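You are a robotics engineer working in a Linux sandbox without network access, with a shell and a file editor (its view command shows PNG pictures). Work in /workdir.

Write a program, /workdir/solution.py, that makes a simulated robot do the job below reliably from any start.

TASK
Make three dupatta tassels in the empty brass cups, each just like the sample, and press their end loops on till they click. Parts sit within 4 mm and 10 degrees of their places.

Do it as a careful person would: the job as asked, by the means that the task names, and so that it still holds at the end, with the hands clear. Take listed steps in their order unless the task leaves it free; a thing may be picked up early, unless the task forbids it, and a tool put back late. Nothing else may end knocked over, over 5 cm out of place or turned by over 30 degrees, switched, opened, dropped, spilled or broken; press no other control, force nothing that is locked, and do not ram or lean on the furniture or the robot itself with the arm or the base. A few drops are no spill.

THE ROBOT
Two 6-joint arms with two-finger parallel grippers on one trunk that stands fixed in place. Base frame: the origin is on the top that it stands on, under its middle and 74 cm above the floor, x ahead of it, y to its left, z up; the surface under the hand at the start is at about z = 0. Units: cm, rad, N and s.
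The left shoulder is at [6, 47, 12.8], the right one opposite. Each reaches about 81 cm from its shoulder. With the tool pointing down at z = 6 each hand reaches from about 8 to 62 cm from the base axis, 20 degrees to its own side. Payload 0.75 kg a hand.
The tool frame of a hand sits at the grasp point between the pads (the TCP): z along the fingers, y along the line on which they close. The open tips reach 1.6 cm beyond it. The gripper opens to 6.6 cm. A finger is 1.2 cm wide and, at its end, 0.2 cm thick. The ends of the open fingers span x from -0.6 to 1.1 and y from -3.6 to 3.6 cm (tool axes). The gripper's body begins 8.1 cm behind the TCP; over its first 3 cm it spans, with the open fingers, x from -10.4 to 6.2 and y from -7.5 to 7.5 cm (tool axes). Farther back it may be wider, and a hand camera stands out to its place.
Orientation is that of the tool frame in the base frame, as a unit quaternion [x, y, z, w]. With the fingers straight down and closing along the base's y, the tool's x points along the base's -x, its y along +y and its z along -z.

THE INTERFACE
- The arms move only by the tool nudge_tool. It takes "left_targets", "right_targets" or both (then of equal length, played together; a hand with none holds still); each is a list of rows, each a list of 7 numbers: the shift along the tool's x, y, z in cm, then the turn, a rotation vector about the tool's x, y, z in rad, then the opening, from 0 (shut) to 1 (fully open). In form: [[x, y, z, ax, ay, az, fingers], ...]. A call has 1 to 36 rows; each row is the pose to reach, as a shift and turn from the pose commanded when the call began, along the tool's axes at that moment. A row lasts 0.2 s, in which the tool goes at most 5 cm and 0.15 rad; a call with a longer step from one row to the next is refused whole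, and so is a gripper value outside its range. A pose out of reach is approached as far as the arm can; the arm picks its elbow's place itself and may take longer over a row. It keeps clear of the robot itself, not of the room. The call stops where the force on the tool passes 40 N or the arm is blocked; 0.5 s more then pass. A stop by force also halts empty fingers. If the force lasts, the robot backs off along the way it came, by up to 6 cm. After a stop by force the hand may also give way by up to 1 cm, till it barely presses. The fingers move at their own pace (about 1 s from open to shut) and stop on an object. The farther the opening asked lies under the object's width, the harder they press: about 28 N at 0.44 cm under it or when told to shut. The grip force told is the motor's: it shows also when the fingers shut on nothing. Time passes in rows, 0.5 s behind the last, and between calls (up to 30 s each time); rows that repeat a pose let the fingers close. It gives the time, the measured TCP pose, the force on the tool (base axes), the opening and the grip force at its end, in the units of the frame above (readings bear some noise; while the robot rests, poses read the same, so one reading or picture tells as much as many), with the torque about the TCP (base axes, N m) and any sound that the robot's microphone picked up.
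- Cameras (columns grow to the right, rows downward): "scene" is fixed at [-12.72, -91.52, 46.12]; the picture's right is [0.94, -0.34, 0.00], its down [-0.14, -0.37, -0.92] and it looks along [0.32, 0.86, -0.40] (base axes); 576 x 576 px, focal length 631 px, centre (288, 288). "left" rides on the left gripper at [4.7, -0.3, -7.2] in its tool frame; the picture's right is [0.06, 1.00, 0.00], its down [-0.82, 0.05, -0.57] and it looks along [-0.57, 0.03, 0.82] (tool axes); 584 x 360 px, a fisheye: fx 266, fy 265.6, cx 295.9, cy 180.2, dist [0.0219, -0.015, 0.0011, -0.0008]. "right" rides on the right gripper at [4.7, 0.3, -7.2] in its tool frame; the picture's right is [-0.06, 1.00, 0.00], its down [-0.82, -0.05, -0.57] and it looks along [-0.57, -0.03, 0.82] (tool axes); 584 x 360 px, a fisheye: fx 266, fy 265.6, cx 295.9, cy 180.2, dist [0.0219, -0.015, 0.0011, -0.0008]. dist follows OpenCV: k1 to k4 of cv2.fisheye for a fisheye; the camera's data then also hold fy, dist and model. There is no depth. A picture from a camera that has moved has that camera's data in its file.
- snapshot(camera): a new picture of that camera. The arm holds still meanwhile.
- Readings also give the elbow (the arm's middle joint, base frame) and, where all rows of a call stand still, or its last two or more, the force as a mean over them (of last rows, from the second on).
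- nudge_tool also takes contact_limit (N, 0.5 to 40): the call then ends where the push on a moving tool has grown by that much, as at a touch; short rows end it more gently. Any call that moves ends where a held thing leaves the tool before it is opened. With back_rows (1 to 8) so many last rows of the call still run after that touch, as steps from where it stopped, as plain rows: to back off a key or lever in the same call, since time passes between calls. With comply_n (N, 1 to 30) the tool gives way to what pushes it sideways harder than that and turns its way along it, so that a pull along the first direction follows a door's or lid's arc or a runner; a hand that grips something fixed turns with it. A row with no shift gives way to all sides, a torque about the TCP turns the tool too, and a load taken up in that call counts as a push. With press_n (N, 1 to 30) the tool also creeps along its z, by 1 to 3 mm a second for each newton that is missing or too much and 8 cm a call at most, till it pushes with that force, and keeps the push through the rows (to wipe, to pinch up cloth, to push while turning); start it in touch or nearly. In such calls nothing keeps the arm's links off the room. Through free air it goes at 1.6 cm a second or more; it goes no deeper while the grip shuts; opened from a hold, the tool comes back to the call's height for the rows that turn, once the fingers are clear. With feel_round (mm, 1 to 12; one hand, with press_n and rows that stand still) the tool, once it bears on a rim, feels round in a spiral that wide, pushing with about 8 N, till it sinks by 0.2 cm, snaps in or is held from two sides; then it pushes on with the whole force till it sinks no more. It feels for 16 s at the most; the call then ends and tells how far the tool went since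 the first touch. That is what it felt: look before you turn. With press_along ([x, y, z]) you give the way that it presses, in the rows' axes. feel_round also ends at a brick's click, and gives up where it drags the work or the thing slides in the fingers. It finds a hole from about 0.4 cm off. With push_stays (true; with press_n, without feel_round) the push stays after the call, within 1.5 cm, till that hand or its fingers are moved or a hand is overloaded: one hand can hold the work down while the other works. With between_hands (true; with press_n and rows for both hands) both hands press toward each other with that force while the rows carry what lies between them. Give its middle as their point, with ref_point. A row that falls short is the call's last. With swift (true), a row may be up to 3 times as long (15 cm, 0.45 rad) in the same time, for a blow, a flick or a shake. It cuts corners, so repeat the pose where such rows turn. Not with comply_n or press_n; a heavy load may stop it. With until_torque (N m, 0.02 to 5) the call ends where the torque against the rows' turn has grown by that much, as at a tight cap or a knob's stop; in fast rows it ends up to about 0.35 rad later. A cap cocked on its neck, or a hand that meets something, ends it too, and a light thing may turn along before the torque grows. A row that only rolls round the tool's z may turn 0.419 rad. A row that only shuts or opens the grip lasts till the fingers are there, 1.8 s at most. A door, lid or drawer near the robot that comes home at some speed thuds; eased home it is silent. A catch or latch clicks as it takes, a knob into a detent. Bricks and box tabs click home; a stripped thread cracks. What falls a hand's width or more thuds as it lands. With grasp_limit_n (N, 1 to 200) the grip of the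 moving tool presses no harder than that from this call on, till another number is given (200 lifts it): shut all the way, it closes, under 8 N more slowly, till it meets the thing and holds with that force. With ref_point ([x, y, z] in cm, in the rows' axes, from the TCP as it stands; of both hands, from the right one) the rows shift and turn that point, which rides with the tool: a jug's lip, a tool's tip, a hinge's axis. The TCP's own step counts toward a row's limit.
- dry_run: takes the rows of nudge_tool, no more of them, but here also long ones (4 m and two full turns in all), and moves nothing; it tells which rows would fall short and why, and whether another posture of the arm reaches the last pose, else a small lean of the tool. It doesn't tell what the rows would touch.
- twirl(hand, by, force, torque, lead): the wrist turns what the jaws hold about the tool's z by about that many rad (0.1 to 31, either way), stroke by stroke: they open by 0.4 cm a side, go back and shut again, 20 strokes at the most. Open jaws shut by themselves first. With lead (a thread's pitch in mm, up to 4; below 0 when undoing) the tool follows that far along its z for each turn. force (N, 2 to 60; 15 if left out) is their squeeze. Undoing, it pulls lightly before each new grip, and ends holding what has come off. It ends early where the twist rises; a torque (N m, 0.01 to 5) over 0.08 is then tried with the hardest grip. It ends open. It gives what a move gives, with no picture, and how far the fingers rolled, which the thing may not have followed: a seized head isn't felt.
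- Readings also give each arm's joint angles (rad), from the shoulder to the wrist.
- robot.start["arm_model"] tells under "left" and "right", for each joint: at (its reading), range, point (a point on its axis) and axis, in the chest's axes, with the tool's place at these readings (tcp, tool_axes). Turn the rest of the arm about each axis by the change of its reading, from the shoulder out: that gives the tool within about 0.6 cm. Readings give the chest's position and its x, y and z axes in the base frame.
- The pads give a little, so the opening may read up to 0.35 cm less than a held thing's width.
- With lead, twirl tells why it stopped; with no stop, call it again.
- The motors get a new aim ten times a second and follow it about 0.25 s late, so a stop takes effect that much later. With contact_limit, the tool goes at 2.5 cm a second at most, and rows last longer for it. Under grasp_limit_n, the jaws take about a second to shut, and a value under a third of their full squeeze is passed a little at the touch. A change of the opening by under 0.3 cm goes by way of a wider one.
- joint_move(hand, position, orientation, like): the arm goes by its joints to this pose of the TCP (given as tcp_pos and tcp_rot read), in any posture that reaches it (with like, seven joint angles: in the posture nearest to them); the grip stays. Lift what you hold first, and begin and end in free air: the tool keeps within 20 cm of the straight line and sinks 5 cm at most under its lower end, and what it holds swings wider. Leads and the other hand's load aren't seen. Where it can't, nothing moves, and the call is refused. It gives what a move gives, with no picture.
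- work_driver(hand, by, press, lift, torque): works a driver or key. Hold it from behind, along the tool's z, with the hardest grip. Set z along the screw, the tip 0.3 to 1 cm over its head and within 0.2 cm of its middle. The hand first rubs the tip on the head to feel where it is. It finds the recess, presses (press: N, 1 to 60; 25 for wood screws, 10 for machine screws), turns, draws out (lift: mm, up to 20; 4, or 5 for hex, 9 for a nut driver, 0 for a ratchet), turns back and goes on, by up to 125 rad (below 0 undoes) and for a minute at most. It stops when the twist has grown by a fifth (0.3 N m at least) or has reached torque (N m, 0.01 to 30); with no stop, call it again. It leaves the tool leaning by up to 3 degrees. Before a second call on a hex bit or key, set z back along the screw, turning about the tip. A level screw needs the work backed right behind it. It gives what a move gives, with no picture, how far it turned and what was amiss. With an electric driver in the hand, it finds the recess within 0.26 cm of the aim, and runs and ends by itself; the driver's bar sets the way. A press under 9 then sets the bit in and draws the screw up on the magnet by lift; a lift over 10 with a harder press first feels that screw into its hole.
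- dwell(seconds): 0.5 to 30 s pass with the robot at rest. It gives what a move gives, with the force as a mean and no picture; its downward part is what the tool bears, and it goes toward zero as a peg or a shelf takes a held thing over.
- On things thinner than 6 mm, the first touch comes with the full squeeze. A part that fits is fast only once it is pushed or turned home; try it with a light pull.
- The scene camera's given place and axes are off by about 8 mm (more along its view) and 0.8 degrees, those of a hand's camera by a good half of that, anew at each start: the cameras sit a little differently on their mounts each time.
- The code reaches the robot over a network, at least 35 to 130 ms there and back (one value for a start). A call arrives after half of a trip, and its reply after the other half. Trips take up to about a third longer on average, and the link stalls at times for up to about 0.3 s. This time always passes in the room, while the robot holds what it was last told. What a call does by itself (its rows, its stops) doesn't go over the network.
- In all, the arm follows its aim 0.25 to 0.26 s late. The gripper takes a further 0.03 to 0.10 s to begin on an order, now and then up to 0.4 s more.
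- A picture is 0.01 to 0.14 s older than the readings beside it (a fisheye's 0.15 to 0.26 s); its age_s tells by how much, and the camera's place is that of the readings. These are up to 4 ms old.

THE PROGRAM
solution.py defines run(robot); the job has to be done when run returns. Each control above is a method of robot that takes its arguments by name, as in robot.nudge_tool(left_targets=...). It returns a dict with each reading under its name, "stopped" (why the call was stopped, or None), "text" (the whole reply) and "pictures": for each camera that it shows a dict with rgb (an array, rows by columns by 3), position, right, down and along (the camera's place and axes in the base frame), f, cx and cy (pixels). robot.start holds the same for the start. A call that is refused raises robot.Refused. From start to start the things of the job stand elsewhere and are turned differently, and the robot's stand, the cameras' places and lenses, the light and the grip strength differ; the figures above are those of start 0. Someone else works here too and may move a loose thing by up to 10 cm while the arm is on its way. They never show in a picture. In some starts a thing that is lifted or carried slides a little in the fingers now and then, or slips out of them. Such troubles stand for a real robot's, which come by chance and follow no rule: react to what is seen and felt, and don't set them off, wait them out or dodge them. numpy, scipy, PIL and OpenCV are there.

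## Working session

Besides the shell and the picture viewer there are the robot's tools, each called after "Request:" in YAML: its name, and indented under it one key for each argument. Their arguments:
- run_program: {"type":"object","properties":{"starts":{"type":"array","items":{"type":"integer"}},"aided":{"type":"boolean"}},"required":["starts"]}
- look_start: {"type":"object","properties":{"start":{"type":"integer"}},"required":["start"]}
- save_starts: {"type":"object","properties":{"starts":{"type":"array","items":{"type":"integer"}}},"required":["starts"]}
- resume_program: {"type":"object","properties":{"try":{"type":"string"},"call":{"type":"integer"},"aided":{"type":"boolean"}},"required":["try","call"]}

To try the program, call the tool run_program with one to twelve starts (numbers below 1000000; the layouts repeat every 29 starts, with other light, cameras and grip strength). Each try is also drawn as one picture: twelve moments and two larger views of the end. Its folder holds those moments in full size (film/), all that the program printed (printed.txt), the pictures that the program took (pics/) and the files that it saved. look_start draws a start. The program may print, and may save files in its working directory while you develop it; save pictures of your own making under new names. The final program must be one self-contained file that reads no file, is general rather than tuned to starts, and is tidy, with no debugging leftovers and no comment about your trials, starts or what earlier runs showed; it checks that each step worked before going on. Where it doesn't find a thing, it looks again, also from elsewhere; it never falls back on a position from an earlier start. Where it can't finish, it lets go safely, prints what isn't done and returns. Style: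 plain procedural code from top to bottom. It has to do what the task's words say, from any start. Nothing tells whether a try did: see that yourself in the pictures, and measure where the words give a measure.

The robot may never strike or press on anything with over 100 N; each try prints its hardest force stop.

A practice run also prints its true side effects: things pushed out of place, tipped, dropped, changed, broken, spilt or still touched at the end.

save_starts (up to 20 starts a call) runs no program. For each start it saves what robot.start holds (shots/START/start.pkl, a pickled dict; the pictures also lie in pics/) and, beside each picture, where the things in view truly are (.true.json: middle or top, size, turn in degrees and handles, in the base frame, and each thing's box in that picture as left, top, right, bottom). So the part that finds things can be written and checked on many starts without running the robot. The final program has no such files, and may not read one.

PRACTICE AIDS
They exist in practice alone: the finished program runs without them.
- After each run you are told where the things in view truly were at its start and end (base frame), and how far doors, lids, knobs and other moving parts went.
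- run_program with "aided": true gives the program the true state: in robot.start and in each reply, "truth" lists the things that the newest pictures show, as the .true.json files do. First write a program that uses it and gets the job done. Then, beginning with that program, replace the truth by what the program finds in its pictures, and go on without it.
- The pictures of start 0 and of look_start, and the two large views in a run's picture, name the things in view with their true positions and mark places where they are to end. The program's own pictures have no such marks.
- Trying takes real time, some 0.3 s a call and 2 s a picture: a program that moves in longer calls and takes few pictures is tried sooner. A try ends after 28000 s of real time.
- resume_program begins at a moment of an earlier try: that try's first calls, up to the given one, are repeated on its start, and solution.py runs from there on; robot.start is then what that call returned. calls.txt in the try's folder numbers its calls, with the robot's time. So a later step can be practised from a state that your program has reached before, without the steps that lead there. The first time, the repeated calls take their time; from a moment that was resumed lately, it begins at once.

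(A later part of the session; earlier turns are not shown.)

```bash
cd /workdir; ls; wc -l src/*.py dev/*.py; for s in 15 22 0 2 5 7; do echo "=== $s"; grep -E "TROUBLE|MISSED|STOPPED|SOUND|RELAY|Traceback|DONE" runs/010_start$s/out.txt | cut -c1-250; done
```

```text
build.sh
dev
pics
runs
shots
solution.py
src
start0
tmp
  144 src/a_head.py
  228 src/b_arm.py
  374 src/c_vision.py
  206 src/d_map.py
  160 src/e_plan.py
   52 src/f_survey.py
  263 src/g_hands.py
  179 src/h_job.py
   36 dev/base.py
   40 dev/core.py
   23 dev/e1.py
   24 dev/e2.py
   28 dev/e3.py
   24 dev/kin.py
   47 dev/m1.py
    9 dev/m2.py
   18 dev/m3.py
   45 dev/wrap.py
 1900 total
=== 15
  MISSED [ 0.09 -0.11  2.02] | T-e [-0.73  1.03  0.03] tilt 1
  MISSED [ 0.16 -0.06  2.  ] | T-e [-0.84  1.03  0.05] tilt 1
  MISSED [0.15 0.03 2.27] | T-e [-0.88  1.08  0.08] tilt 2
  MISSED [ 0.1  -0.05  1.53] | T-e [-1.03  0.87  0.02] tilt 1
STOPPED 201 stopped in row 11 (left hand): the force on the tool passed its limit at 40 N (the readings are from after the stop); the commanded pose is now the measured one
TROUBLE the left hand was stopped: stopped in row 11 (left hand): the force on the tool passed its limit at 40 N (the readings are from after the stop); the commanded pose is now the measured one 265.2 call 201 pic 49
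  MISSED [-0.   -0.15 -0.15] | T-e [-0.85  0.92  0.15] tilt 1
TROUBLE a pearl is not where it was 532.5 call 406 pic 96
TROUBLE a pearl is not where it was 562.8 call 425 pic 103
TROUBLE a pearl is not where it was 579.3 call 437 pic 107
TROUBLE a pearl is not where it was 594.6 call 448 pic 111
Traceback (most recent call last):
=== 22
  MISSED [ 0.08 -0.15  2.  ] | T-e [-0.19  0.07  0.15] tilt 1
  MISSED [ 0.07 -0.09  1.99] | T-e [-0.22  0.16  0.06] tilt 2
  MISSED [ 0.09 -0.07  2.19] | T-e [-0.29  0.09  0.06] tilt 2
  MISSED [ 0.11 -0.05  1.77] | T-e [-0.25 -0.04 -0.02] tilt 0
  MISSED [ 0.04  0.08 -0.69] | T-e [-0.03 -0.07 -0.01] tilt 0
SOUND 502 snap
TROUBLE a loop is not where it was 634.3 call 513 pic 120
SOUND 544 snap
SOUND 576 snap
DONE
=== 0
TROUBLE a pearl is not where it was 444.8 call 357 pic 92
TROUBLE a pearl is not where it was 497.0 call 402 pic 103
SOUND 462 snap
SOUND 493 snap
SOUND 496 thud
SOUND 525 snap
DONE
=== 2
  MISSED [ 0.11 -0.12  2.03] | T-e [-0.46  0.75  0.02] tilt 1
TROUBLE a cap is not where it was 223.7 call 159 pic 44
STOPPED 175 stopped in row 12 (left hand): the held thing left the tool; the commanded pose is now the measured one
TROUBLE the left hand was stopped: stopped in row 12 (left hand): the held thing left the tool; the commanded pose is now the measured one 247.5 call 175 pic 49
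TROUBLE a cap is not where it was 306.2 call 213 pic 58
TROUBLE a cap is not where it was 365.2 call 250 pic 67
TROUBLE a cap is not where it was 378.5 call 256 pic 69
Traceback (most recent call last):
=== 5
  MISSED [0.19 0.03 0.09] | T-e [-0.19  0.3  -0.04] tilt 23
  MISSED [ 0.15 -0.2   0.08] | T-e [-0.19  0.24 -0.03] tilt 23
  MISSED [-0.08  0.09  0.08] | T-e [-0.24  0.27 -0.03] tilt 23
  MISSED [ 0.17 -0.28  0.06] | T-e [-0.2   0.24 -0.01] tilt 23
  MISSED [-0.28  0.37 -0.21] | T-e [-0.16  0.22  0.06] tilt 26
  MISSED [ 0.31 -0.37 -0.01] | T-e [-0.24  0.36  0.06] tilt 26
  MISSED [0.11 0.01 0.09] | T-e [-0.04  0.37 -0.04] tilt 16
  MISSED [0.05 0.01 0.08] | T-e [-0.01  0.32 -0.03] tilt 16
TROUBLE a pearl is not where it was 532.8 call 424 pic 93
TROUBLE a pearl is not where it was 550.8 call 434 pic 97
TROUBLE a pearl is not where it was 568.6 call 444 pic 101
TROUBLE a pearl is not where it was 589.2 call 458 pic 106
TROUBLE a pearl is not where it was 687.2 call 531 pic 125
Traceback (most recent call last):
=== 7
TROUBLE a pearl is not where it was 484.3 call 359 pic 93
TROUBLE a pearl is not where it was 501.1 call 371 pic 97
TROUBLE a pearl is not where it was 516.9 call 378 pic 99
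TROUBLE a pearl is not where it was 571.7 call 408 pic 111
TROUBLE a pearl is not where it was 620.7 call 443 pic 126
Traceback (most recent call last):
```

```bash
cd /workdir; cat src/a_head.py src/b_arm.py
```

```text
"""Make three tassels like the sample: tassel, bell cap, large bead, pearl bead, end loop.

The hand cameras first survey the table. The same pictures calibrate both arms, so that all later
poses are true ones and not merely what the motors read. Every part is then picked, carried and
set on under the eye of the cameras. Lengths are in cm, angles in rad.
"""
import cv2
import numpy as np
from scipy import ndimage, sparse
from scipy.optimize import linear_sum_assignment
from scipy.sparse.linalg import splu
from scipy.spatial.transform import Rotation

HANDS = ("left", "right")
INWARD = {"left": -1, "right": 1}
JOINTS = [0, 1, 3, 4, 5, 6]
UP = np.array([0.0, 0.0, 1.0])
FULL_OPENING = 6.6
TRAY_FLOOR = 0.4
TABLE = np.array([[-8, -60], [66, 56]])
CELLS = 4
BLOCK_TOP, CUP_FLOOR, CUP_RIM, CUP_SPACING = 1.6, 1.8, 4.0, 7.0
RACK_FLOOR, RACK_SPACING = 0.8, 5.8
PIN_TIP = 12.9
LAYERS = ("tassel", "cap", "bead", "pearl", "loop")
SEAT = {"tassel": CUP_FLOOR, "cap": 8.4, "bead": 10.0, "pearl": 12.3, "loop": 14.05}
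TALL = {"tassel": PIN_TIP, "cap": 1.6, "bead": 2.3, "spare": 2.3, "pearl": 1.6, "loop": 2.6, "cup": 2.2}

# Where a part is held and where the fingertips end, both above its foot, and its width there.
HOLD = {"tassel": (5.9, 4.9, 1.95), "cap": (0.4, 0.13, 2.5), "bead": (1.15, 0.3, 2.6), "pearl": (0.8, 0.2, 1.9),
        "loop": (0.65, 0.18, 1.25)}

# Spread of an arm's errors: base shift and lean, joint zeros, shift and turn of the hand.
ERROR_SPREAD = np.r_[0.8, 0.3, 0.3, np.radians([0.3, 0.3, 1.0, 0.5, 0.5, 2.7, 2.2, 2.7]),
                     0.1, 0.1, 0.1, np.radians([0.35, 0.35, 0.35])]
JOINT_NOISE = np.array([0.7, 0.7, 0.7, 1.0, 1.0, 1.2]) * 1e-3
STIFFNESS = np.array([43, 265, 227, 10, 37, 10]) * 100.0

# A joint trails its aim by its sag and its friction. Both grow with the lever of the weight that it
# carries, which is shared out among elbow, wrist and tool.
CARRIED = np.array([[0, 0, 0], [0.3, 0.35, 0.35], [0, 0.35, 0.35], [0, 0, 0.35], [0, 0, 0.35], [0, 0, 0]])
SAG = np.array([0, 0.58, 0.29, 1.2, 0.65, 0]) * 1e-3
STICK = np.array([2.3, 8, 3, 2, 3.5, 2.5]) * 1e-3
DRAG = np.array([0, 0.28, 0.19, 0, 0, 0]) * 1e-3

# Outline of a fingertip in the tool frame; y counts outward from the finger's pad.
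FINGERTIP = np.array([[1.244, 1.107, -0.4], [0.924, 0.007, 1.61], [-0.103, -0.007, 1.56], [-1.007, 0.246, -0.9]])

# Balls (x, y, z, radius) that cover a finger, and the rest of the hand with its cameras.
FINGER_BALLS = np.array([[0.6, 0.0, 1.35, 0.3], [0.1, 0.0, 1.3, 0.3], [0.3, 0.15, 0.5, 0.7], [0.2, 0.5, -0.7, 1.1],
                         [0.1, 1.1, -2.4, 1.5], [0.1, 2.0, -5.2, 2.1]])
HAND_BALLS = np.array([[0, y, -9.0, 2.2] for y in (-5, -2.5, 0, 2.5, 5)]
                      + [[4.7, 0, -7.4, 1.5], [-8.2, 0, -10.8, 2.7], [-4.5, 0, -11.8, 2.4]]
                      + [[0, 0, z, 3.5] for z in (-13, -17, -20)])

# Upright cylinders (x, y, radius, top): the robot's trunk and bases; the sample with its stand and card.
TRUNK = [[0, 0, 5.8, 12], [-3, 0, 4.5, 60], [6, 47, 10.5, 8], [6, -47, 10.5, 8]]
SAMPLE = [[0.5, 0, 2.0, 17], [0, 0, 4.3, 1.7], [3.8, -2.8, 1.8, 23], [3.8, 0, 1.8, 23], [3.8, 2.8, 1.8, 23]]

# Poses about an arm's base: azimuth, radius, height, swivel, tilt.
HOME = (15, 26, 28, 0, 0)
LOOKOUTS = {
    "right": [(12, 21, 24, 0, -30), (-8, 23, 25, 0, -20), (5, 36, 27, 0, -10), (30, 46, 27, 0, 0), (35, 34, 27, 0, -10),
              (45, 21, 24, 0, -28), (88, 22, 25, 0, -25), (70, 38, 27, 0, -10), (58, 48, 27, 0, 0),
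              (60, 50, 26, -35, 25), (50, 44, 22, 35, 25), (45, 30, 18, -35, 20), (45, 30, 18, 35, 20)],
    "left": [HOME, (30, 40, 28, 0, -10), (25, 23, 28, 0, -20), (55, 22, 28, 0, -28), (88, 22, 28, 0, -25),
             (70, 36, 28, 0, -10), (55, 48, 28, 0, 0), (65, 52, 26, -35, 25), (62, 52, 26, 35, 25), (62, 54, 22, 0, 25)],
}
TILTS = np.radians([2, 10, 18, 26, 34, 42])
SWIVELS = np.radians([0, 15, -15, 30, -30, 45, -45, 60, -60, 75, -75, 90, -90, 110, -110])


def ball(radius, height):
    """Profile of a bead with flat ends, as (radius, height) pairs."""
    angle = np.linspace(-1, 1, 13) * np.arcsin(height / 2 / radius)
    return np.c_[radius * np.cos(angle), height / 2 + radius * np.sin(angle)]


# Profiles of the things, all of which are round about an upright axis.
SHAPE = {
    "bead": ball(1.315, 2.3),
    "spare": ball(1.315, 2.3),
    "pearl": ball(0.96, 1.6),
    "cap": np.array([[1.31, 0], [1.28, 0.3], [1.19, 0.6], [1.05, 0.9], [0.85, 1.2], [0.69, 1.42], [0.52, 1.6]]),
    "loop": np.array([[0.62, 0], [0.62, 1.0], [0.42, 1.3]]),
    "cup": np.array([[1.72, 0], [1.72, 2.2]]),
    "tassel": np.array([[1.25, 0], [1.26, 2.0], [1.16, 3.5], [1.0, 5.9], [0.9, 6.25], [0.62, 6.5]]),
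}

# Heights at which the true outline is not that of the profile: the loop's ring, the tassel's neck.
UNSEEN = {"loop": (1.0, 99), "tassel": (4.0, 5.7)}
RING_HEIGHT, RING_RADIUS, RING_WIRE = 1.9, 0.57, 0.13

# Weights on red, green and blue, each relative to the table's, that make a thing stand out.
GOLD = (0.0, 1.0, -1.0)
TINT = {"bead": (-1.0, 1.0, 0.0), "pearl": (0.0, -0.6, 1.0), "cap": GOLD, "loop": GOLD, "spare": GOLD,
        "tassel": (1.0, -1.0, 0.0)}

ARM = {}
VIEWS = []
MARKS = []
STACKS = []
WORLD = {}


class Trouble(Exception):
    """A step did not work."""


# ---------------------------------------------------------------- geometry

def unit(v):
    return v / np.linalg.norm(v, axis=-1, keepdims=True)


def length(v):
    return np.linalg.norm(v, axis=-1)


def turn(vector):
    return cv2.Rodrigues(np.asarray(vector, float))[0]


def turn_of(matrix):
    return Rotation.from_matrix(matrix).as_rotvec()


def axes_of(*columns):
    return Rotation.from_matrix(np.array(columns, float).T).as_matrix()


def wrap(angle):
    return (angle + np.pi) % (2 * np.pi) - np.pi


def level(heading):
    return np.array([np.cos(heading), np.sin(heading), 0.0])


def attitude(heading, tilt):
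    """Tool axes with the fingers leaning from straight down toward the heading."""
    return turn(UP * heading) @ turn([0, np.pi - tilt, 0])


# ---------------------------------------------------------------- arms

def load_arm(hand, start):
    model, picture = start["arm_model"][hand], start["pictures"][hand]
    chest = UP * start["chest position"][2]
    position = np.array(start[hand + "_tcp_pos"], float)
    axes = Rotation.from_quat(start[hand + "_tcp_rot"]).as_matrix()
    ARM[hand] = {
        "axis": unit(np.array(model["axis"], float)[JOINTS]), "point": np.array(model["point"])[JOINTS] + chest,
        "at": np.array(model["at"])[JOINTS], "range": np.array(model["range"])[JOINTS],
        "tcp": np.array(model["tcp"]) + chest, "axes": axes_of(*model["tool_axes"]),
        "errors": np.zeros(len(ERROR_SPREAD)), "order": (position, axes), "grip": 1.0,
        "way": np.ones(6), "wander": np.zeros(6), "load": None, "heard": "",
        "lens": {key: picture[key] for key in ("f", "fy", "cx", "cy", "dist")},
        "mount": (axes.T @ (picture["position"] - position),
                  axes.T @ axes_of(picture["right"], picture["down"], picture["along"])),
    }
    points = np.vstack([ARM[hand]["point"][[1, 2, 4]], ARM[hand]["tcp"]])
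    ARM[hand]["links"] = length(np.diff(points, axis=0))
    take_reading(hand, start)
    ARM[hand]["aim"] = ARM[hand]["q"]


def chain(hand, q, true=True):
    """Tool position and axes, and each joint's axis and place: as they truly are, or as read."""
    arm = ARM[hand]
    errors = arm["errors"] * true
    axes = turn([errors[3], errors[4], 0])
    shift = arm["point"][0] - axes @ arm["point"][0] + errors[:3]
    joint_axes, joint_points = [], []
    for axis, point, angle in zip(arm["axis"], arm["point"], q - arm["at"] + errors[5:11]):
        joint_axes.append(axes @ axis)
        joint_points.append(axes @ point + shift)
        axes = axes @ turn(axis * angle)
        shift = joint_points[-1] - axes @ point
    tool = axes @ arm["axes"]
    position = axes @ arm["tcp"] + shift + tool @ errors[11:14]
    return position, tool @ turn(errors[14:]), np.array(joint_axes), np.array(joint_points)


def take_reading(hand, reply):
    """Note the joint angles, made finer by the tool's position, which has more digits."""
    arm = ARM[hand]
    q = np.array(reply[hand + "_joint angles"], float)[JOINTS]
    position, _, axes, points = chain(hand, q, true=False)
    rates = np.cross(axes, position - points).T
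    miss = np.array(reply[hand + "_tcp_pos"]) - position
    arm["q"] = q + rates.T @ np.linalg.solve(rates @ rates.T + 400 * np.eye(3), miss)
    arm["width"] = reply[hand + "_grip_width"]
    arm["heard"] += str(reply.get("heard", ""))


def pose(hand):
    return chain(hand, ARM[hand]["q"])[:2]


def tool_point(hand, point):
    position, axes = pose(hand)
    return position + axes @ point


def bearing(hand, position):
    """Direction and distance of a place from the arm's base."""
    offset = position[:2] - ARM[hand]["point"][0, :2]
    return np.arctan2(offset[1], offset[0]), length(offset)


def solve(hand, position, axes, q=None):
    """Joint angles that truly reach a pose, or None."""
    arm = ARM[hand]
    wrist = position - arm["links"][2] * axes[:, 2]
    if length(wrist - arm["point"][1]) > arm["links"][:2].sum() + 1:
        return None
    if q is None:
        direction = bearing(hand, wrist)[0]
        roll = wrap(direction - np.arctan2(-axes[0, 1], axes[1, 1]))
        q = np.array([direction * INWARD[hand], 0.0, 1.8, 0.0, 0.9, roll * INWARD[hand]])
    for _ in range(25):
        here, tool, joint_axes, points = chain(hand, q)
        miss = np.r_[position - here, 20 * cv2.Rodrigues(axes @ tool.T)[0].ravel()]
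        if abs(miss).max() < 2e-3:
            inside = (q > arm["range"][:, 0] + 0.06).all() and (q < arm["range"][:, 1] - 0.06).all()
            return q if inside and q[2] > 0.33 and q[4] > 0.15 else None
        rates = np.vstack([np.cross(joint_axes, here - points).T, 20 * joint_axes.T])
        step = np.linalg.solve(rates.T @ rates + 0.02 * np.eye(6), rates.T @ miss)
        q = q + step * min(1, 0.4 / abs(step).max())
    return None


def lag(hand, q, way):
    """How far each joint's aim has to lead it, for it to move that way."""
    position, _, axes, points = chain(hand, q)
    levers = np.cross(axes[:, None], np.array([points[2], points[4], position]) - points[:, None]) @ -UP
    lever = (levers * CARRIED).sum(1)
    return way * (STICK + DRAG * abs(lever)) - SAG * lever


def drive(hand, goals, settle=2, **options):
    """Run through joint goals, one a row. What a short move shows of the lag is used for the next."""
    arm = ARM[hand]
    before = last = arm["q"]
    aim, aims = arm["aim"], []
    for goal in goals:
        moving = abs(goal - last) > 5e-4
        arm["way"] = np.where(moving, np.sign(goal - last), arm["way"])
        wander = arm["wander"] * np.exp(-abs(goal - before).max() / 0.3)
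        aim = np.where(moving, goal + lag(hand, goal, arm["way"]) + wander, aim)
        last = np.where(moving, goal, last)
        aims.append(aim)
    reply = send(hand, aims + [aim] * settle, **options)
    wander = np.clip(arm["aim"] - arm["q"] - lag(hand, arm["q"], arm["way"]), -0.018, 0.018)
    arm["wander"] = np.where(last != before, wander, arm["wander"])
    return reply


def send(hand, aims, **options):
    """Command joint aims as rows of tool poses."""
    arm = ARM[hand]
    poses, waiting = [(arm["aim"], *arm["order"])], aims[::-1]
    while waiting:
        position, axes = chain(hand, waiting[-1], true=False)[:2]
        if length(position - poses[-1][1]) > 4.9 or length(turn_of(axes @ poses[-1][2].T)) > 0.147:
            waiting.append((waiting[-1] + poses[-1][0]) / 2)
        else:
            poses.append((waiting.pop(), position, axes))
    for first in range(1, len(poses), 36):
        batch = poses[first:first + 36]
        origin, axes = arm["order"]
        rows = [np.r_[axes.T @ (p - origin), turn_of(axes.T @ r), arm["grip"]].tolist() for _, p, r in batch]
        reply = WORLD["robot"].nudge_tool(**{hand + "_targets": rows}, **options)
        take_reading(hand, reply)
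        arm["aim"], arm["order"] = batch[-1][0], batch[-1][1:]
        if reply["stopped"]:
            arm["aim"], arm["order"] = arm["q"], chain(hand, arm["q"], true=False)[:2]
            raise Trouble(f"the {hand} hand was stopped: {reply['stopped']}")
    return reply


def eased(count):
    t = np.linspace(0, 1, count + 1)[1:]
    return 0.4 * t + 0.6 * t * t * (3 - 2 * t)


def slide(hand, position, axes, pace=1.2, **options):
    """Move the tool along a straight line, `pace` cm a row."""
    here, tool = pose(hand)
    twist, goals = turn_of(axes @ tool.T), [ARM[hand]["q"]]
    for t in eased(int(max(length(position - here) / pace, length(twist) / 0.08)) + 1):
        goals.append(solve(hand, here + t * (position - here), turn(t * twist) @ tool, goals[-1]))
        if goals[-1] is None:
            raise Trouble(f"the {hand} hand cannot reach {np.round(position, 1)}")
    return drive(hand, goals[1:], **options)


def joint_path(hand, stops, pace):
    """Joint goals from stop to stop, about `pace` cm a row."""
    poses = [chain(hand, q)[:2] for q in stops]
    spans = [max(length(b[0] - a[0]), 30 * length(turn_of(b[1] @ a[1].T)), 25 * abs(qb - qa).max(), 1e-3)
             for a, b, qa, qb in zip(poses, poses[1:], stops, stops[1:])]
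    run = np.r_[0, np.cumsum(spans)]
    spots = eased(int(1.25 * run[-1] / pace) + 1) * run[-1]
    return np.stack([np.interp(spots, run, column) for column in np.transpose(stops)], -1)


def creep(hand, point, place, axes):
    """One short step that brings a point of the tool toward a place.

    Shoulder and elbow have much play, so they are not turned back: the wrist makes up for them."""
    arm = ARM[hand]
    position, tool, joint_axes, points = chain(hand, arm["q"])
    here = position + tool @ point
    miss = np.r_[place - here, 3 * turn_of(axes @ tool.T)]
    rates = np.vstack([np.cross(joint_axes, here - points).T, 3 * joint_axes.T])
    ease = np.array([1.0, 1.0, 1.5, 4.0, 4.0, 4.0])
    for _ in range(2):
        eased_rates = rates * ease
        step = ease * np.linalg.solve(eased_rates.T @ eased_rates + 10 * np.eye(6), eased_rates.T @ miss)
        ease[1:3] *= np.where((step * arm["way"] < 0) & (abs(step) < 0.004), 0.02, 1)[1:3]
    return drive(hand, [arm["q"] + step], settle=1)


def sink(hand, point, place, axes, step=0.3, within=0.08):
    """Lower a point of the tool to a place in short steps. Gives False if something holds it up."""
    owed = 0.0
    for _ in range(40):
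        here = tool_point(hand, point)
        drop = min(here[2] - place[2], step)
        if drop < within:
            return True
        creep(hand, point, np.r_[place[:2], here[2] - drop], axes)
        owed = max(0.8 * owed + drop - (here - tool_point(hand, point))[2], 0)
        note("   sink", tool_point(hand, point) - place, round(owed, 2))
        if owed > 0.45:
            break
    return False


def centre(hand, point, place, axes, within=0.06):
    """Take out what is left of a point's sideways error."""
    for _ in range(4):
        here = tool_point(hand, point)
        if length((here - place)[:2]) < within:
            return
        creep(hand, point, np.r_[place[:2], here[2] - 0.03], axes)
        note("   centre", tool_point(hand, point) - place)


def grip(hand, width, rows=1):
    """Set the opening in cm; 0 shuts the fingers with their full force."""
    ARM[hand]["grip"] = float(np.clip(width / FULL_OPENING, 0, 1))
    return send(hand, [ARM[hand]["aim"]] * rows)


def renew_order(hand):
    """Order the arm's pose outright, so that the pose from which rows count is known."""
    arm = ARM[hand]
    position, axes = arm["order"]
    take_reading(hand, WORLD["robot"].joint_move(
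        hand=hand, position=position.tolist(), orientation=Rotation.from_matrix(axes).as_quat().tolist(),
        like=np.insert(arm["q"], 2, 0).tolist()))


def post(hand, azimuth, radius, height, swivel=0, tilt=0):
    """A pose given about the arm's base, with angles in degrees counted toward the other arm."""
    position = ARM[hand]["point"][0] * [1, 1, 0] + radius * level(INWARD[hand] * np.radians(azimuth)) + UP * height
    return position, attitude(INWARD[hand] * np.radians(azimuth + swivel), np.radians(tilt))
```

```bash
cd /workdir; cat src/c_vision.py
```

```text
# ---------------------------------------------------------------- pictures

def bend(lens, angle):
    k = lens["dist"]
    square = angle * angle
    return 1 + square * (k[0] + square * (k[1] + square * (k[2] + square * k[3])))


def project(lens, points):
    """Pixels of points given in the camera's frame."""
    radius = np.hypot(points[..., 0], points[..., 1]) + 1e-9
    angle = np.arctan2(radius, points[..., 2])
    scale = angle * bend(lens, angle) / radius
    return np.stack([lens["cx"] + lens["f"] * scale * points[..., 0],
                     lens["cy"] + lens["fy"] * scale * points[..., 1]], -1)


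def rays(lens, pixels):
    """Directions of pixels in the camera's frame."""
    x, y = (pixels[..., 0] - lens["cx"]) / lens["f"], (pixels[..., 1] - lens["cy"]) / lens["fy"]
    radius = angle = np.hypot(x, y) + 1e-9
    for _ in range(5):
        angle = radius / bend(lens, angle)
    return np.stack([np.sin(angle) * x / radius, np.sin(angle) * y / radius, np.cos(angle)], -1)


def sample(image, pixels):
    grid = pixels.reshape(-1, pixels.shape[-2], 2).astype(np.float32)
    values = cv2.remap(image, grid, None, cv2.INTER_LINEAR, borderMode=cv2.BORDER_REPLICATE)
    return values.reshape(pixels.shape[:-1] + image.shape[2:])


def place_view(view):
    """Work out where the camera stood, by the calibration as it is now."""
    offset, mount = ARM[view["hand"]]["mount"]
    position, tool, view["joint axes"], view["joint points"] = chain(view["hand"], view["q"] + view["noise"])
    view["tcp"], view["tool"], view["eye"], view["axes"] = position, tool, position + tool @ offset, tool @ mount


def snap(hand):
    """Take a picture with a hand's camera."""
    arm = ARM[hand]
    picture = WORLD["robot"].snapshot(camera=hand)["pictures"][hand]
    view = {"hand": hand, "lens": arm["lens"], "rgb": np.asarray(picture["rgb"]), "q": arm["q"],
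            "noise": np.zeros(6), "width": arm["width"], "sights": []}
    place_view(view)
    return view


def local(view, points):
    return (points - view["eye"]) @ view["axes"]


def pixels_of(view, points):
    return project(view["lens"], local(view, points))


def on_plane(view, pixels, height):
    """Where the rays of pixels meet a level plane."""
    direction = rays(view["lens"], pixels) @ view["axes"].T
    reach = (height - view["eye"][2]) / np.minimum(direction[..., 2], -1e-3)
    return view["eye"] + direction * reach[..., None]


def table_colour(views):
    """The table's colour: the commonest bright, warm tint in the upper part of the pictures."""
    rgb = np.vstack([view["rgb"][4:120:3, 90:-90:3].reshape(-1, 3) for view in views]) + 1.0
    tint = np.log(rgb[:, [0, 2]] / rgb[:, [1]])
    keep = (rgb[:, 1] > 70) & (rgb.max(1) < 250) & (tint[:, 0] - tint[:, 1] > 0.1)
    middle = np.median(tint[keep], 0)
    for _ in range(3):
        middle = np.median(tint[keep & (length(tint - middle) < 0.07)], 0)
    return np.exp([middle[0], 0, middle[1]]).astype(np.float32)


def colours(view):
    """The picture with the table's colour as (1, 1, 1)."""
    if WORLD.get("shown") is not view:
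        image = view["rgb"].astype(np.float32) / ARM[view["hand"]]["table colour"]
        coarse = image[::4, ::4].reshape(-1, 3) + 1
        table = coarse[(np.ptp(np.log(coarse), axis=1) < 0.07) & (coarse[:, 1] > 75), 1]
        WORLD["shown"], WORLD["colours"] = view, image / np.float32(np.median(table) if len(table) > 300 else 170)
    return WORLD["colours"]


def in_sight(view, pixels, margin=3):
    height, width = view["rgb"].shape[:2]
    x, y = pixels[..., 0], pixels[..., 1]
    inside = (x > margin) & (x < width - 1 - margin) & (y > margin) & (y < height - 1 - margin)
    return inside & (np.hypot(x - view["lens"]["cx"], y - view["lens"]["cy"]) < 280)


def behind_fingers(view, pixels, grow=2):
    """Which pixels the hand's own fingers cover."""
    if WORLD.get("masked") is not view:
        offset, mount = ARM[view["hand"]]["mount"]
        mask = np.zeros(view["rgb"].shape[:2], np.uint8)
        for side in (-1, 1):
            corners = FINGERTIP + [0, view["width"] / 2, 0]
            corners[0] += 2.2 * (corners[0] - corners[1])
            corners[3] += 2.0 * (corners[3] - corners[2])
            edge = np.vstack([np.linspace(corners[k], corners[k + 1], 8) for k in range(3)]) * [1, side, 1]
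            outline = project(view["lens"], (edge - offset) @ mount)
            far = 300 + 400 * side
            outline = np.vstack([[far, outline[0, 1]], outline, [outline[-1, 0], 500], [far, 500]])
            cv2.fillPoly(mask, [np.round(outline).astype(np.int32)], 1)
        WORLD["masked"], WORLD["finger gap"] = view, cv2.distanceTransform(1 - mask, cv2.DIST_L2, 3)
    return sample(WORLD["finger gap"], pixels) <= grow


def find_edges(image, pixels, normals, reach):
    """Along each normal, the offset at which the image falls most steeply, and that fall a pixel."""
    steps = np.arange(-reach - 2, reach + 2.01, 0.25)
    profiles = sample(image, pixels[:, None] + steps[:, None] * normals[:, None])
    fall = -4 * ndimage.gaussian_filter1d(profiles, 3.2, axis=1, order=1)
    best = fall[:, 8:-8].argmax(1) + 8
    a, b, c = (fall[np.arange(len(best)), best + k] for k in (-1, 0, 1))
    peak = (b >= a) & (b >= c)
    return steps[best] + 0.25 * np.clip(0.5 * (a - c) / np.minimum(a - 2 * b + c, -1e-9), -1, 1), b * peak


def edge_step(rates, offsets, weights, scale, stiffness):
    """Robust least squares step that brings an outline onto its edges, and the misses left."""
    step = np.zeros(rates.shape[1])
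    for spread in (3 * scale, 2 * scale, scale, scale):
        w = weights / (1 + ((offsets - rates @ step) / spread) ** 2) ** 2
        step = np.linalg.solve(rates.T @ (rates * w[:, None]) + stiffness, rates.T @ (w * offsets))
    return step, offsets - rates @ step


def pixel_rates(lens, points, normals):
    """How fast outline points move along their normals when they shift in the camera's frame."""
    moved = project(lens, points[:, None] + 1e-3 * np.eye(3)) - project(lens, points)[:, None]
    return np.einsum("nkj,nj->nk", moved, normals) * 1e3


def calibrate_mount(hand, views):
    """Find where the camera truly sits from the outline of the open fingertips."""
    arm = ARM[hand]
    lens, (offset, mount) = arm["lens"], arm["mount"]
    bright = -np.sort([view["rgb"][..., 0] for view in views], 0)[-3].astype(np.float32)
    points, along = [], []
    for side in (-1, 1):
        corners = (FINGERTIP + [0, np.mean([view["width"] for view in views]) / 2, 0]) * [1, side, 1]
        for k, count in enumerate((10, 8, 12)):
            points.append(corners[k] + (corners[k + 1] - corners[k]) * np.linspace(0.15, 0.85, count)[:, None])
            along.append(np.tile((corners[k + 1] - corners[k]) * side, (count, 1)))
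    points, along = (np.vstack(points) - offset) @ mount, np.vstack(along) @ mount
    tangent = unit(project(lens, points + 0.01 * along) - project(lens, points))
    normals = np.c_[-tangent[:, 1], tangent[:, 0]]
    shifts = np.mgrid[-1.2:1.21:0.08, -1.6:1.61:0.08, -2.1:2.11:0.3].reshape(3, -1).T
    pixels, smooth = project(lens, points + shifts[:, None]), cv2.GaussianBlur(bright, (0, 0), 1.5)
    shift = shifts[(sample(smooth, pixels - 3 * normals) - sample(smooth, pixels + 3 * normals)).sum(1).argmax()]
    roll, middle = 0.0, unit(points.mean(0))
    for reach in (4, 3, 2, 2):
        moved = points @ turn(middle * roll).T + shift
        offsets, falls = find_edges(bright, project(lens, moved), normals, reach)
        rates = pixel_rates(lens, moved, normals)
        rates = np.c_[rates, (rates * np.cross(middle, moved)).sum(1)]
        step, misses = edge_step(rates, offsets, 1.0 * (falls > 6), 0.6, np.diag([1, 1, 1, 100]))
        shift, roll = shift + step[:3], roll + step[3]
    if np.mean((abs(misses) < 1) & (falls > 6)) < 0.7:
        raise Trouble(f"the {hand} camera does not show its fingertips")
    mount = mount @ turn(-middle * roll)
    arm["mount"] = (offset - mount @ shift, mount)


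def silhouette(lens, profile, foot, axis, count=40):
    """Points on the outline of a round, convex thing, their pixels and outward normals."""
    across = unit(np.cross(axis, foot + 1e-3))
    angle = np.arange(48)[:, None] * np.pi / 24
    ring = 1.0012 * (np.cos(angle) * across + np.sin(angle) * np.cross(axis, across))
    points = (foot + profile[:, 1, None, None] * axis + profile[:, 0, None, None] * ring).reshape(-1, 3)
    hull = cv2.convexHull(project(lens, points).astype(np.float32), returnPoints=False).ravel()
    points = points[np.r_[hull, hull[0]]]
    run = np.r_[0, np.cumsum(length(np.diff(project(lens, points), axis=0)))]
    spots = (np.arange(count) + np.array([[0.5], [0.25], [0.75]])) * run[-1] / count
    points = np.stack([np.interp(spots, run, points[:, k]) for k in range(3)], -1)
    pixels, before, after = project(lens, points)
    normals = unit((after - before)[:, ::-1] * [1, -1])
    return points[0], pixels, normals * np.sign((normals * (pixels - pixels.mean(0))).sum())


def tinted(view, kind):
    return colours(view) @ np.array(TINT[kind], np.float32)


def middle_of(kind):
    return SHAPE[kind][-1, 1] / 2


def fit_outline(view, kind, foot, axis=UP, reach=4.0, hidden=-1.0, lean=1e-4):
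    """Fit a thing's outline near where it is expected. Gives a sight: its middle in the camera's frame.

    The thing is covered up to the height `hidden`, and its axis may be off by about the angle `lean`."""
    lens, image, profile, lift = view["lens"], tinted(view, kind), SHAPE[kind], middle_of(kind)
    middle, axis = local(view, foot + lift * axis), axis @ view["axes"]
    skipped = UNSEEN.get(kind, (99, 99))
    for span in (reach, max(2.0, reach / 2), 2.0, 1.5):
        count = 80 if length(middle) < 13 else 40
        points, pixels, normals = silhouette(lens, profile, middle - lift * axis, axis, count)
        height = (points - middle) @ axis + lift
        shown = in_sight(view, pixels) & (height > hidden) & ((height < skipped[0]) | (height > skipped[1]))
        shown &= ~behind_fingers(view, pixels, 1)
        if shown.sum() < 12:
            return None
        offsets, falls = find_edges(image, pixels, normals, span)
        weights = shown * np.clip(falls / max(np.median(falls[shown]), 0.01), 0, 1) ** 2
        rates, ray = pixel_rates(lens, points, normals), unit(middle)
        size = profile[:, 0].max() * lens["f"] / length(middle)
        stiffness = np.diag([1e-2] * 3 + [lean ** -2] * 3)
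        stiffness[:3, :3] += np.outer(ray, ray) * (40 / length(middle)) ** 2
        step, misses = edge_step(np.c_[rates, np.cross(points - middle, rates)], offsets, weights,
                                 0.5 + 0.015 * size, stiffness)
        middle, axis = middle + step[:3], turn(step[3:]) @ axis
    good = shown & (abs(misses) < 0.7 + 0.6 * (kind == "pearl") + 0.02 * size) & (falls > 0.012)
    grasp = rates[good].T @ rates[good] * 2 / len(good) / (0.25 + 0.004 * size) ** 2
    spread = np.linalg.inv(grasp + 1e-3 * np.eye(3)) + np.outer(ray, ray) * (0.4 * length(middle) / size) ** 2
    inside = sample(colours(view), pixels[shown] - 0.3 * size * normals[shown])
    return {"kind": kind, "middle": middle, "lift": lift, "axis": axis, "size": size, "pixels": pixels,
            "normals": normals, "weight": np.linalg.cholesky(np.linalg.inv(spread)).T,
            "match": good.sum() / shown.sum(), "shown": shown.mean(), "tints": np.median(tints(inside), 1)}


def seen_at(view, sight):
    """Foot of a sighted thing by the picture alone."""
    return view["eye"] + view["axes"] @ sight["middle"] - UP * sight["lift"]


def ground_at(view, sight, height):
    """Foot of a sighted thing, if it stands at that height."""
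    return on_plane(view, project(view["lens"], sight["middle"]), height + sight["lift"]) - UP * sight["lift"]


def size_error(view, sight, height):
    """By how much a sighted thing looks too large to stand at that height, as a logarithm."""
    middle = ground_at(view, sight, height) + UP * sight["lift"]
    return np.log(length(middle - view["eye"]) / length(sight["middle"]))


def tints(rgb):
    """Redness, blueness and brightness as logarithms; all are 0 on the table."""
    log = np.log(np.maximum(rgb, 0) + 0.03)
    return log[..., 0] - log[..., 1], log[..., 2] - log[..., 1], log[..., 1]


def grounds(rgb):
    """Which colours are the table's and which the tray's."""
    red, blue, bright = tints(rgb)
    return (abs(red) < 0.08) & (abs(blue) < 0.14), (red < -0.06) & (red > -0.35) & (blue > 0.14) & (bright < -0.15)


def blobs(view, mask, height):
    """Patches of a mask as (place on a level plane, width in cm)."""
    count, labels, stats, centres = cv2.connectedComponentsWithStats(mask.astype(np.uint8))
    found = []
    for k in range(1, count):
        if stats[k, 4] >= 14 and in_sight(view, centres[k]):
            place = on_plane(view, centres[k], height)
            distance = length(place - view["eye"])
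            if distance < 62 and view["eye"][2] - height > 0.3 * distance:
                found.append((place, 2 * np.sqrt(stats[k, 4] / np.pi) * distance / view["lens"]["f"]))
    return found


def spot_parts(view):
    """Sights of all small parts that stand on the table or the tray."""
    image = colours(view)
    red, blue, bright = tints(cv2.GaussianBlur(image, (0, 0), 0.8))
    gold = (blue < -0.25) & (red < 0.3)
    masks = [(("bead",), (red < -0.42) & (blue < 0.4) & (bright > -1.4)), (("cap", "loop"), gold)]
    masks += [(("pearl",), (blue > 0.06) & (abs(red + 0.06) < 0.13) & (bright + blue > least)) for least in (-0.05, 0.2)]
    sights = []
    for kinds, mask in masks:
        mask = cv2.morphologyEx(mask.astype(np.uint8), cv2.MORPH_CLOSE, np.ones((3, 3), np.uint8))
        for place, width in blobs(view, mask, 1.0):
            for kind in kinds:
                if 0.55 < width / (2 * SHAPE[kind][:, 0].max()) < (1.7 if kind == "loop" else 1.3):
                    foot = on_plane(view, pixels_of(view, place), 0.2 + middle_of(kind) + 0.25 * (kind == "loop"))
                    foot[2] = 0.2
                    sight = check_part(view, fit_outline(view, kind, foot, reach=2.5 + 60 / length(place - view["eye"])))
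                    if sight and all(length(unit(sight["middle"]) - unit(other["middle"])) * length(sight["middle"]) > 1
                                     for other in sights):
                        sights.append(sight)
    return sights


def check_part(view, sight):
    """Keep a sight only if outline, size and surroundings are those of a part standing free."""
    if not sight or sight["shown"] < 0.6 or sight["match"] < 0.6:
        return None
    foot = ground_at(view, sight, 0.2)
    if abs(size_error(view, sight, 0.2)) > 0.1 + 1.0 / sight["size"]:
        return None
    image, pixels = colours(view), sight["pixels"]
    around = pixels + sight["normals"] * (3 + 0.25 * sight["size"])
    table, tray = grounds(sample(image, around)[in_sight(view, around, 0) & ~behind_fingers(view, around)])
    if len(table) < 12 or np.mean(table | tray) < 0.5:
        return None
    sight["floor"] = TRAY_FLOOR * (tray.sum() > table.sum())
    sight["bright"] = np.percentile(tints(sample(image, 0.6 * pixels + 0.4 * pixels.mean(0)))[2], 40)
    if sight["kind"] == "cap" and sight["bright"] > -0.2:
        spare = fit_outline(view, "spare", foot - UP * 0.3)
        if spare and spare["match"] >= sight["match"]:
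            return {**sight, **spare}
    return sight


def fit_rim(view, foot):
    """Sight of an empty cup near a place, by its bright rim round the dark hollow; or None."""
    shifts = np.mgrid[-0.8:0.81:0.04, -0.8:0.81:0.04, :1].reshape(3, -1).T
    ring = np.array([level(angle) for angle in np.arange(36) * np.pi / 18])
    top = np.r_[foot[:2], CUP_RIM - 0.05]
    rim = top + np.array([1.25, 1.55, 1.85])[:, None, None] * ring
    pixels = pixels_of(view, rim)
    covered = ndimage.maximum_filter1d(tints(sample(colours(view), pixels))[0].max(0), 3, mode="wrap") > 0.45
    shown = (in_sight(view, pixels, 6) & ~behind_fingers(view, pixels, 6)).all(0) & ~covered
    if shown.sum() < 12:
        return None
    gold = np.sqrt(np.clip(colours(view) @ np.float32([0, 1.5, -1]), 0, 1))
    inner, middle, outer = sample(gold, pixels_of(view, rim[:, None, shown] + shifts[:, None]))
    score = (middle - 0.6 * inner - 0.4 * outer).mean(1)
    if score.max() < 0.09:
        return None
    best = np.maximum(score - score.max() + 0.02, 0)
    middle = local(view, top + best @ shifts / best.sum())
    weight = (np.eye(3) - 0.99 * np.outer(unit(middle), unit(middle))) * view["lens"]["f"] / (0.6 * length(middle))
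    return {"kind": "cup", "middle": middle, "lift": top[2] - CUP_FLOOR, "weight": weight, "match": score.max()}


def ring_heading(view, foot):
    """The heading of the plane in which the ring of a standing loop lies."""
    middle = foot + RING_HEIGHT * UP
    scale = view["lens"]["f"] / length(middle - view["eye"])
    patch = pixels_of(view, middle) + scale * np.mgrid[-0.8:0.81:0.06, -0.8:0.81:0.06].reshape(2, -1).T
    _, edge, normals = silhouette(view["lens"], SHAPE["loop"], local(view, foot), UP @ view["axes"])
    patch = patch[np.einsum("nkj,kj->nk", patch[:, None] - edge, normals).max(1) > 0.05 * scale]
    gold = np.clip(-2 * tints(sample(colours(view), patch))[1], 0, 1) - 0.5
    headings, angle = np.radians(np.arange(0, 180, 2)), np.radians(np.arange(0, 360, 10))[:, None]
    scores = []
    for heading in headings:
        ring = pixels_of(view, middle + RING_RADIUS * (np.cos(angle) * UP + np.sin(angle) * level(heading)))
        scores.append(gold @ np.clip(0.5 + (RING_WIRE - length(patch[:, None] - ring).min(1) / scale) / 0.08, 0, 1))
    return headings[np.argmax(scores)]


def find_tip(view, guess, top):
    """Where a standing tassel's pin ends, near a guess; or None. The pin is bare from the height `top` up."""
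    end_height = guess[2] + 0.1
    across = unit(np.cross(guess - view["eye"], UP))
    sides, heights = np.arange(-1.2, 1.21, 0.025), np.arange(max(top, guess[2] - 3), end_height + 1.2, 0.05)
    pixels = pixels_of(view, guess * [1, 1, 0] + sides[:, None] * across + heights[:, None, None] * UP)
    strip = ndimage.uniform_filter1d(sample(tinted(view, "cap"), pixels), 7, axis=1)
    ridge = strip - np.maximum(np.roll(strip, 12, 1), np.roll(strip, -12, 1))
    ridge[~in_sight(view, pixels)] = 0
    rows, best = np.arange(len(heights)), (0, None)
    for lean in np.arange(-0.1, 0.101, 0.01):
        columns = np.arange(22, len(sides) - 22) + np.round(lean * (heights - end_height) / 0.025).astype(int)[:, None]
        scores = np.cumsum(np.clip(ridge[rows[:, None], columns], 0, 0.25) - 0.05, 0)
        end, k = np.unravel_index(scores.argmax(), scores.shape)
        if scores[end, k] > best[0]:
            best = (scores[end, k], end, columns[:, k])
    if best[0] < 0.5 or best[1] < 6:
        return None
    _, end, columns = best
    near = rows[max(end - 24, 0):end - 2]
    window = np.maximum(ridge[near[:, None], columns[near, None] + np.arange(-8, 9)], 0).sum(0) + 1e-6
    side = sides[columns[end]] + 0.025 * (window ** 2 @ np.arange(-8, 9)) / (window ** 2).sum()
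    fall = -ndimage.gaussian_filter1d(strip[rows, columns], 2.0, order=1)
    end += fall[end - 6:end + 7].argmax() - 6
    tip = guess * [1, 1, 0] + side * across + heights[end] * UP
    return np.r_[on_plane(view, pixels_of(view, tip), end_height)[:2], guess[2]]
```

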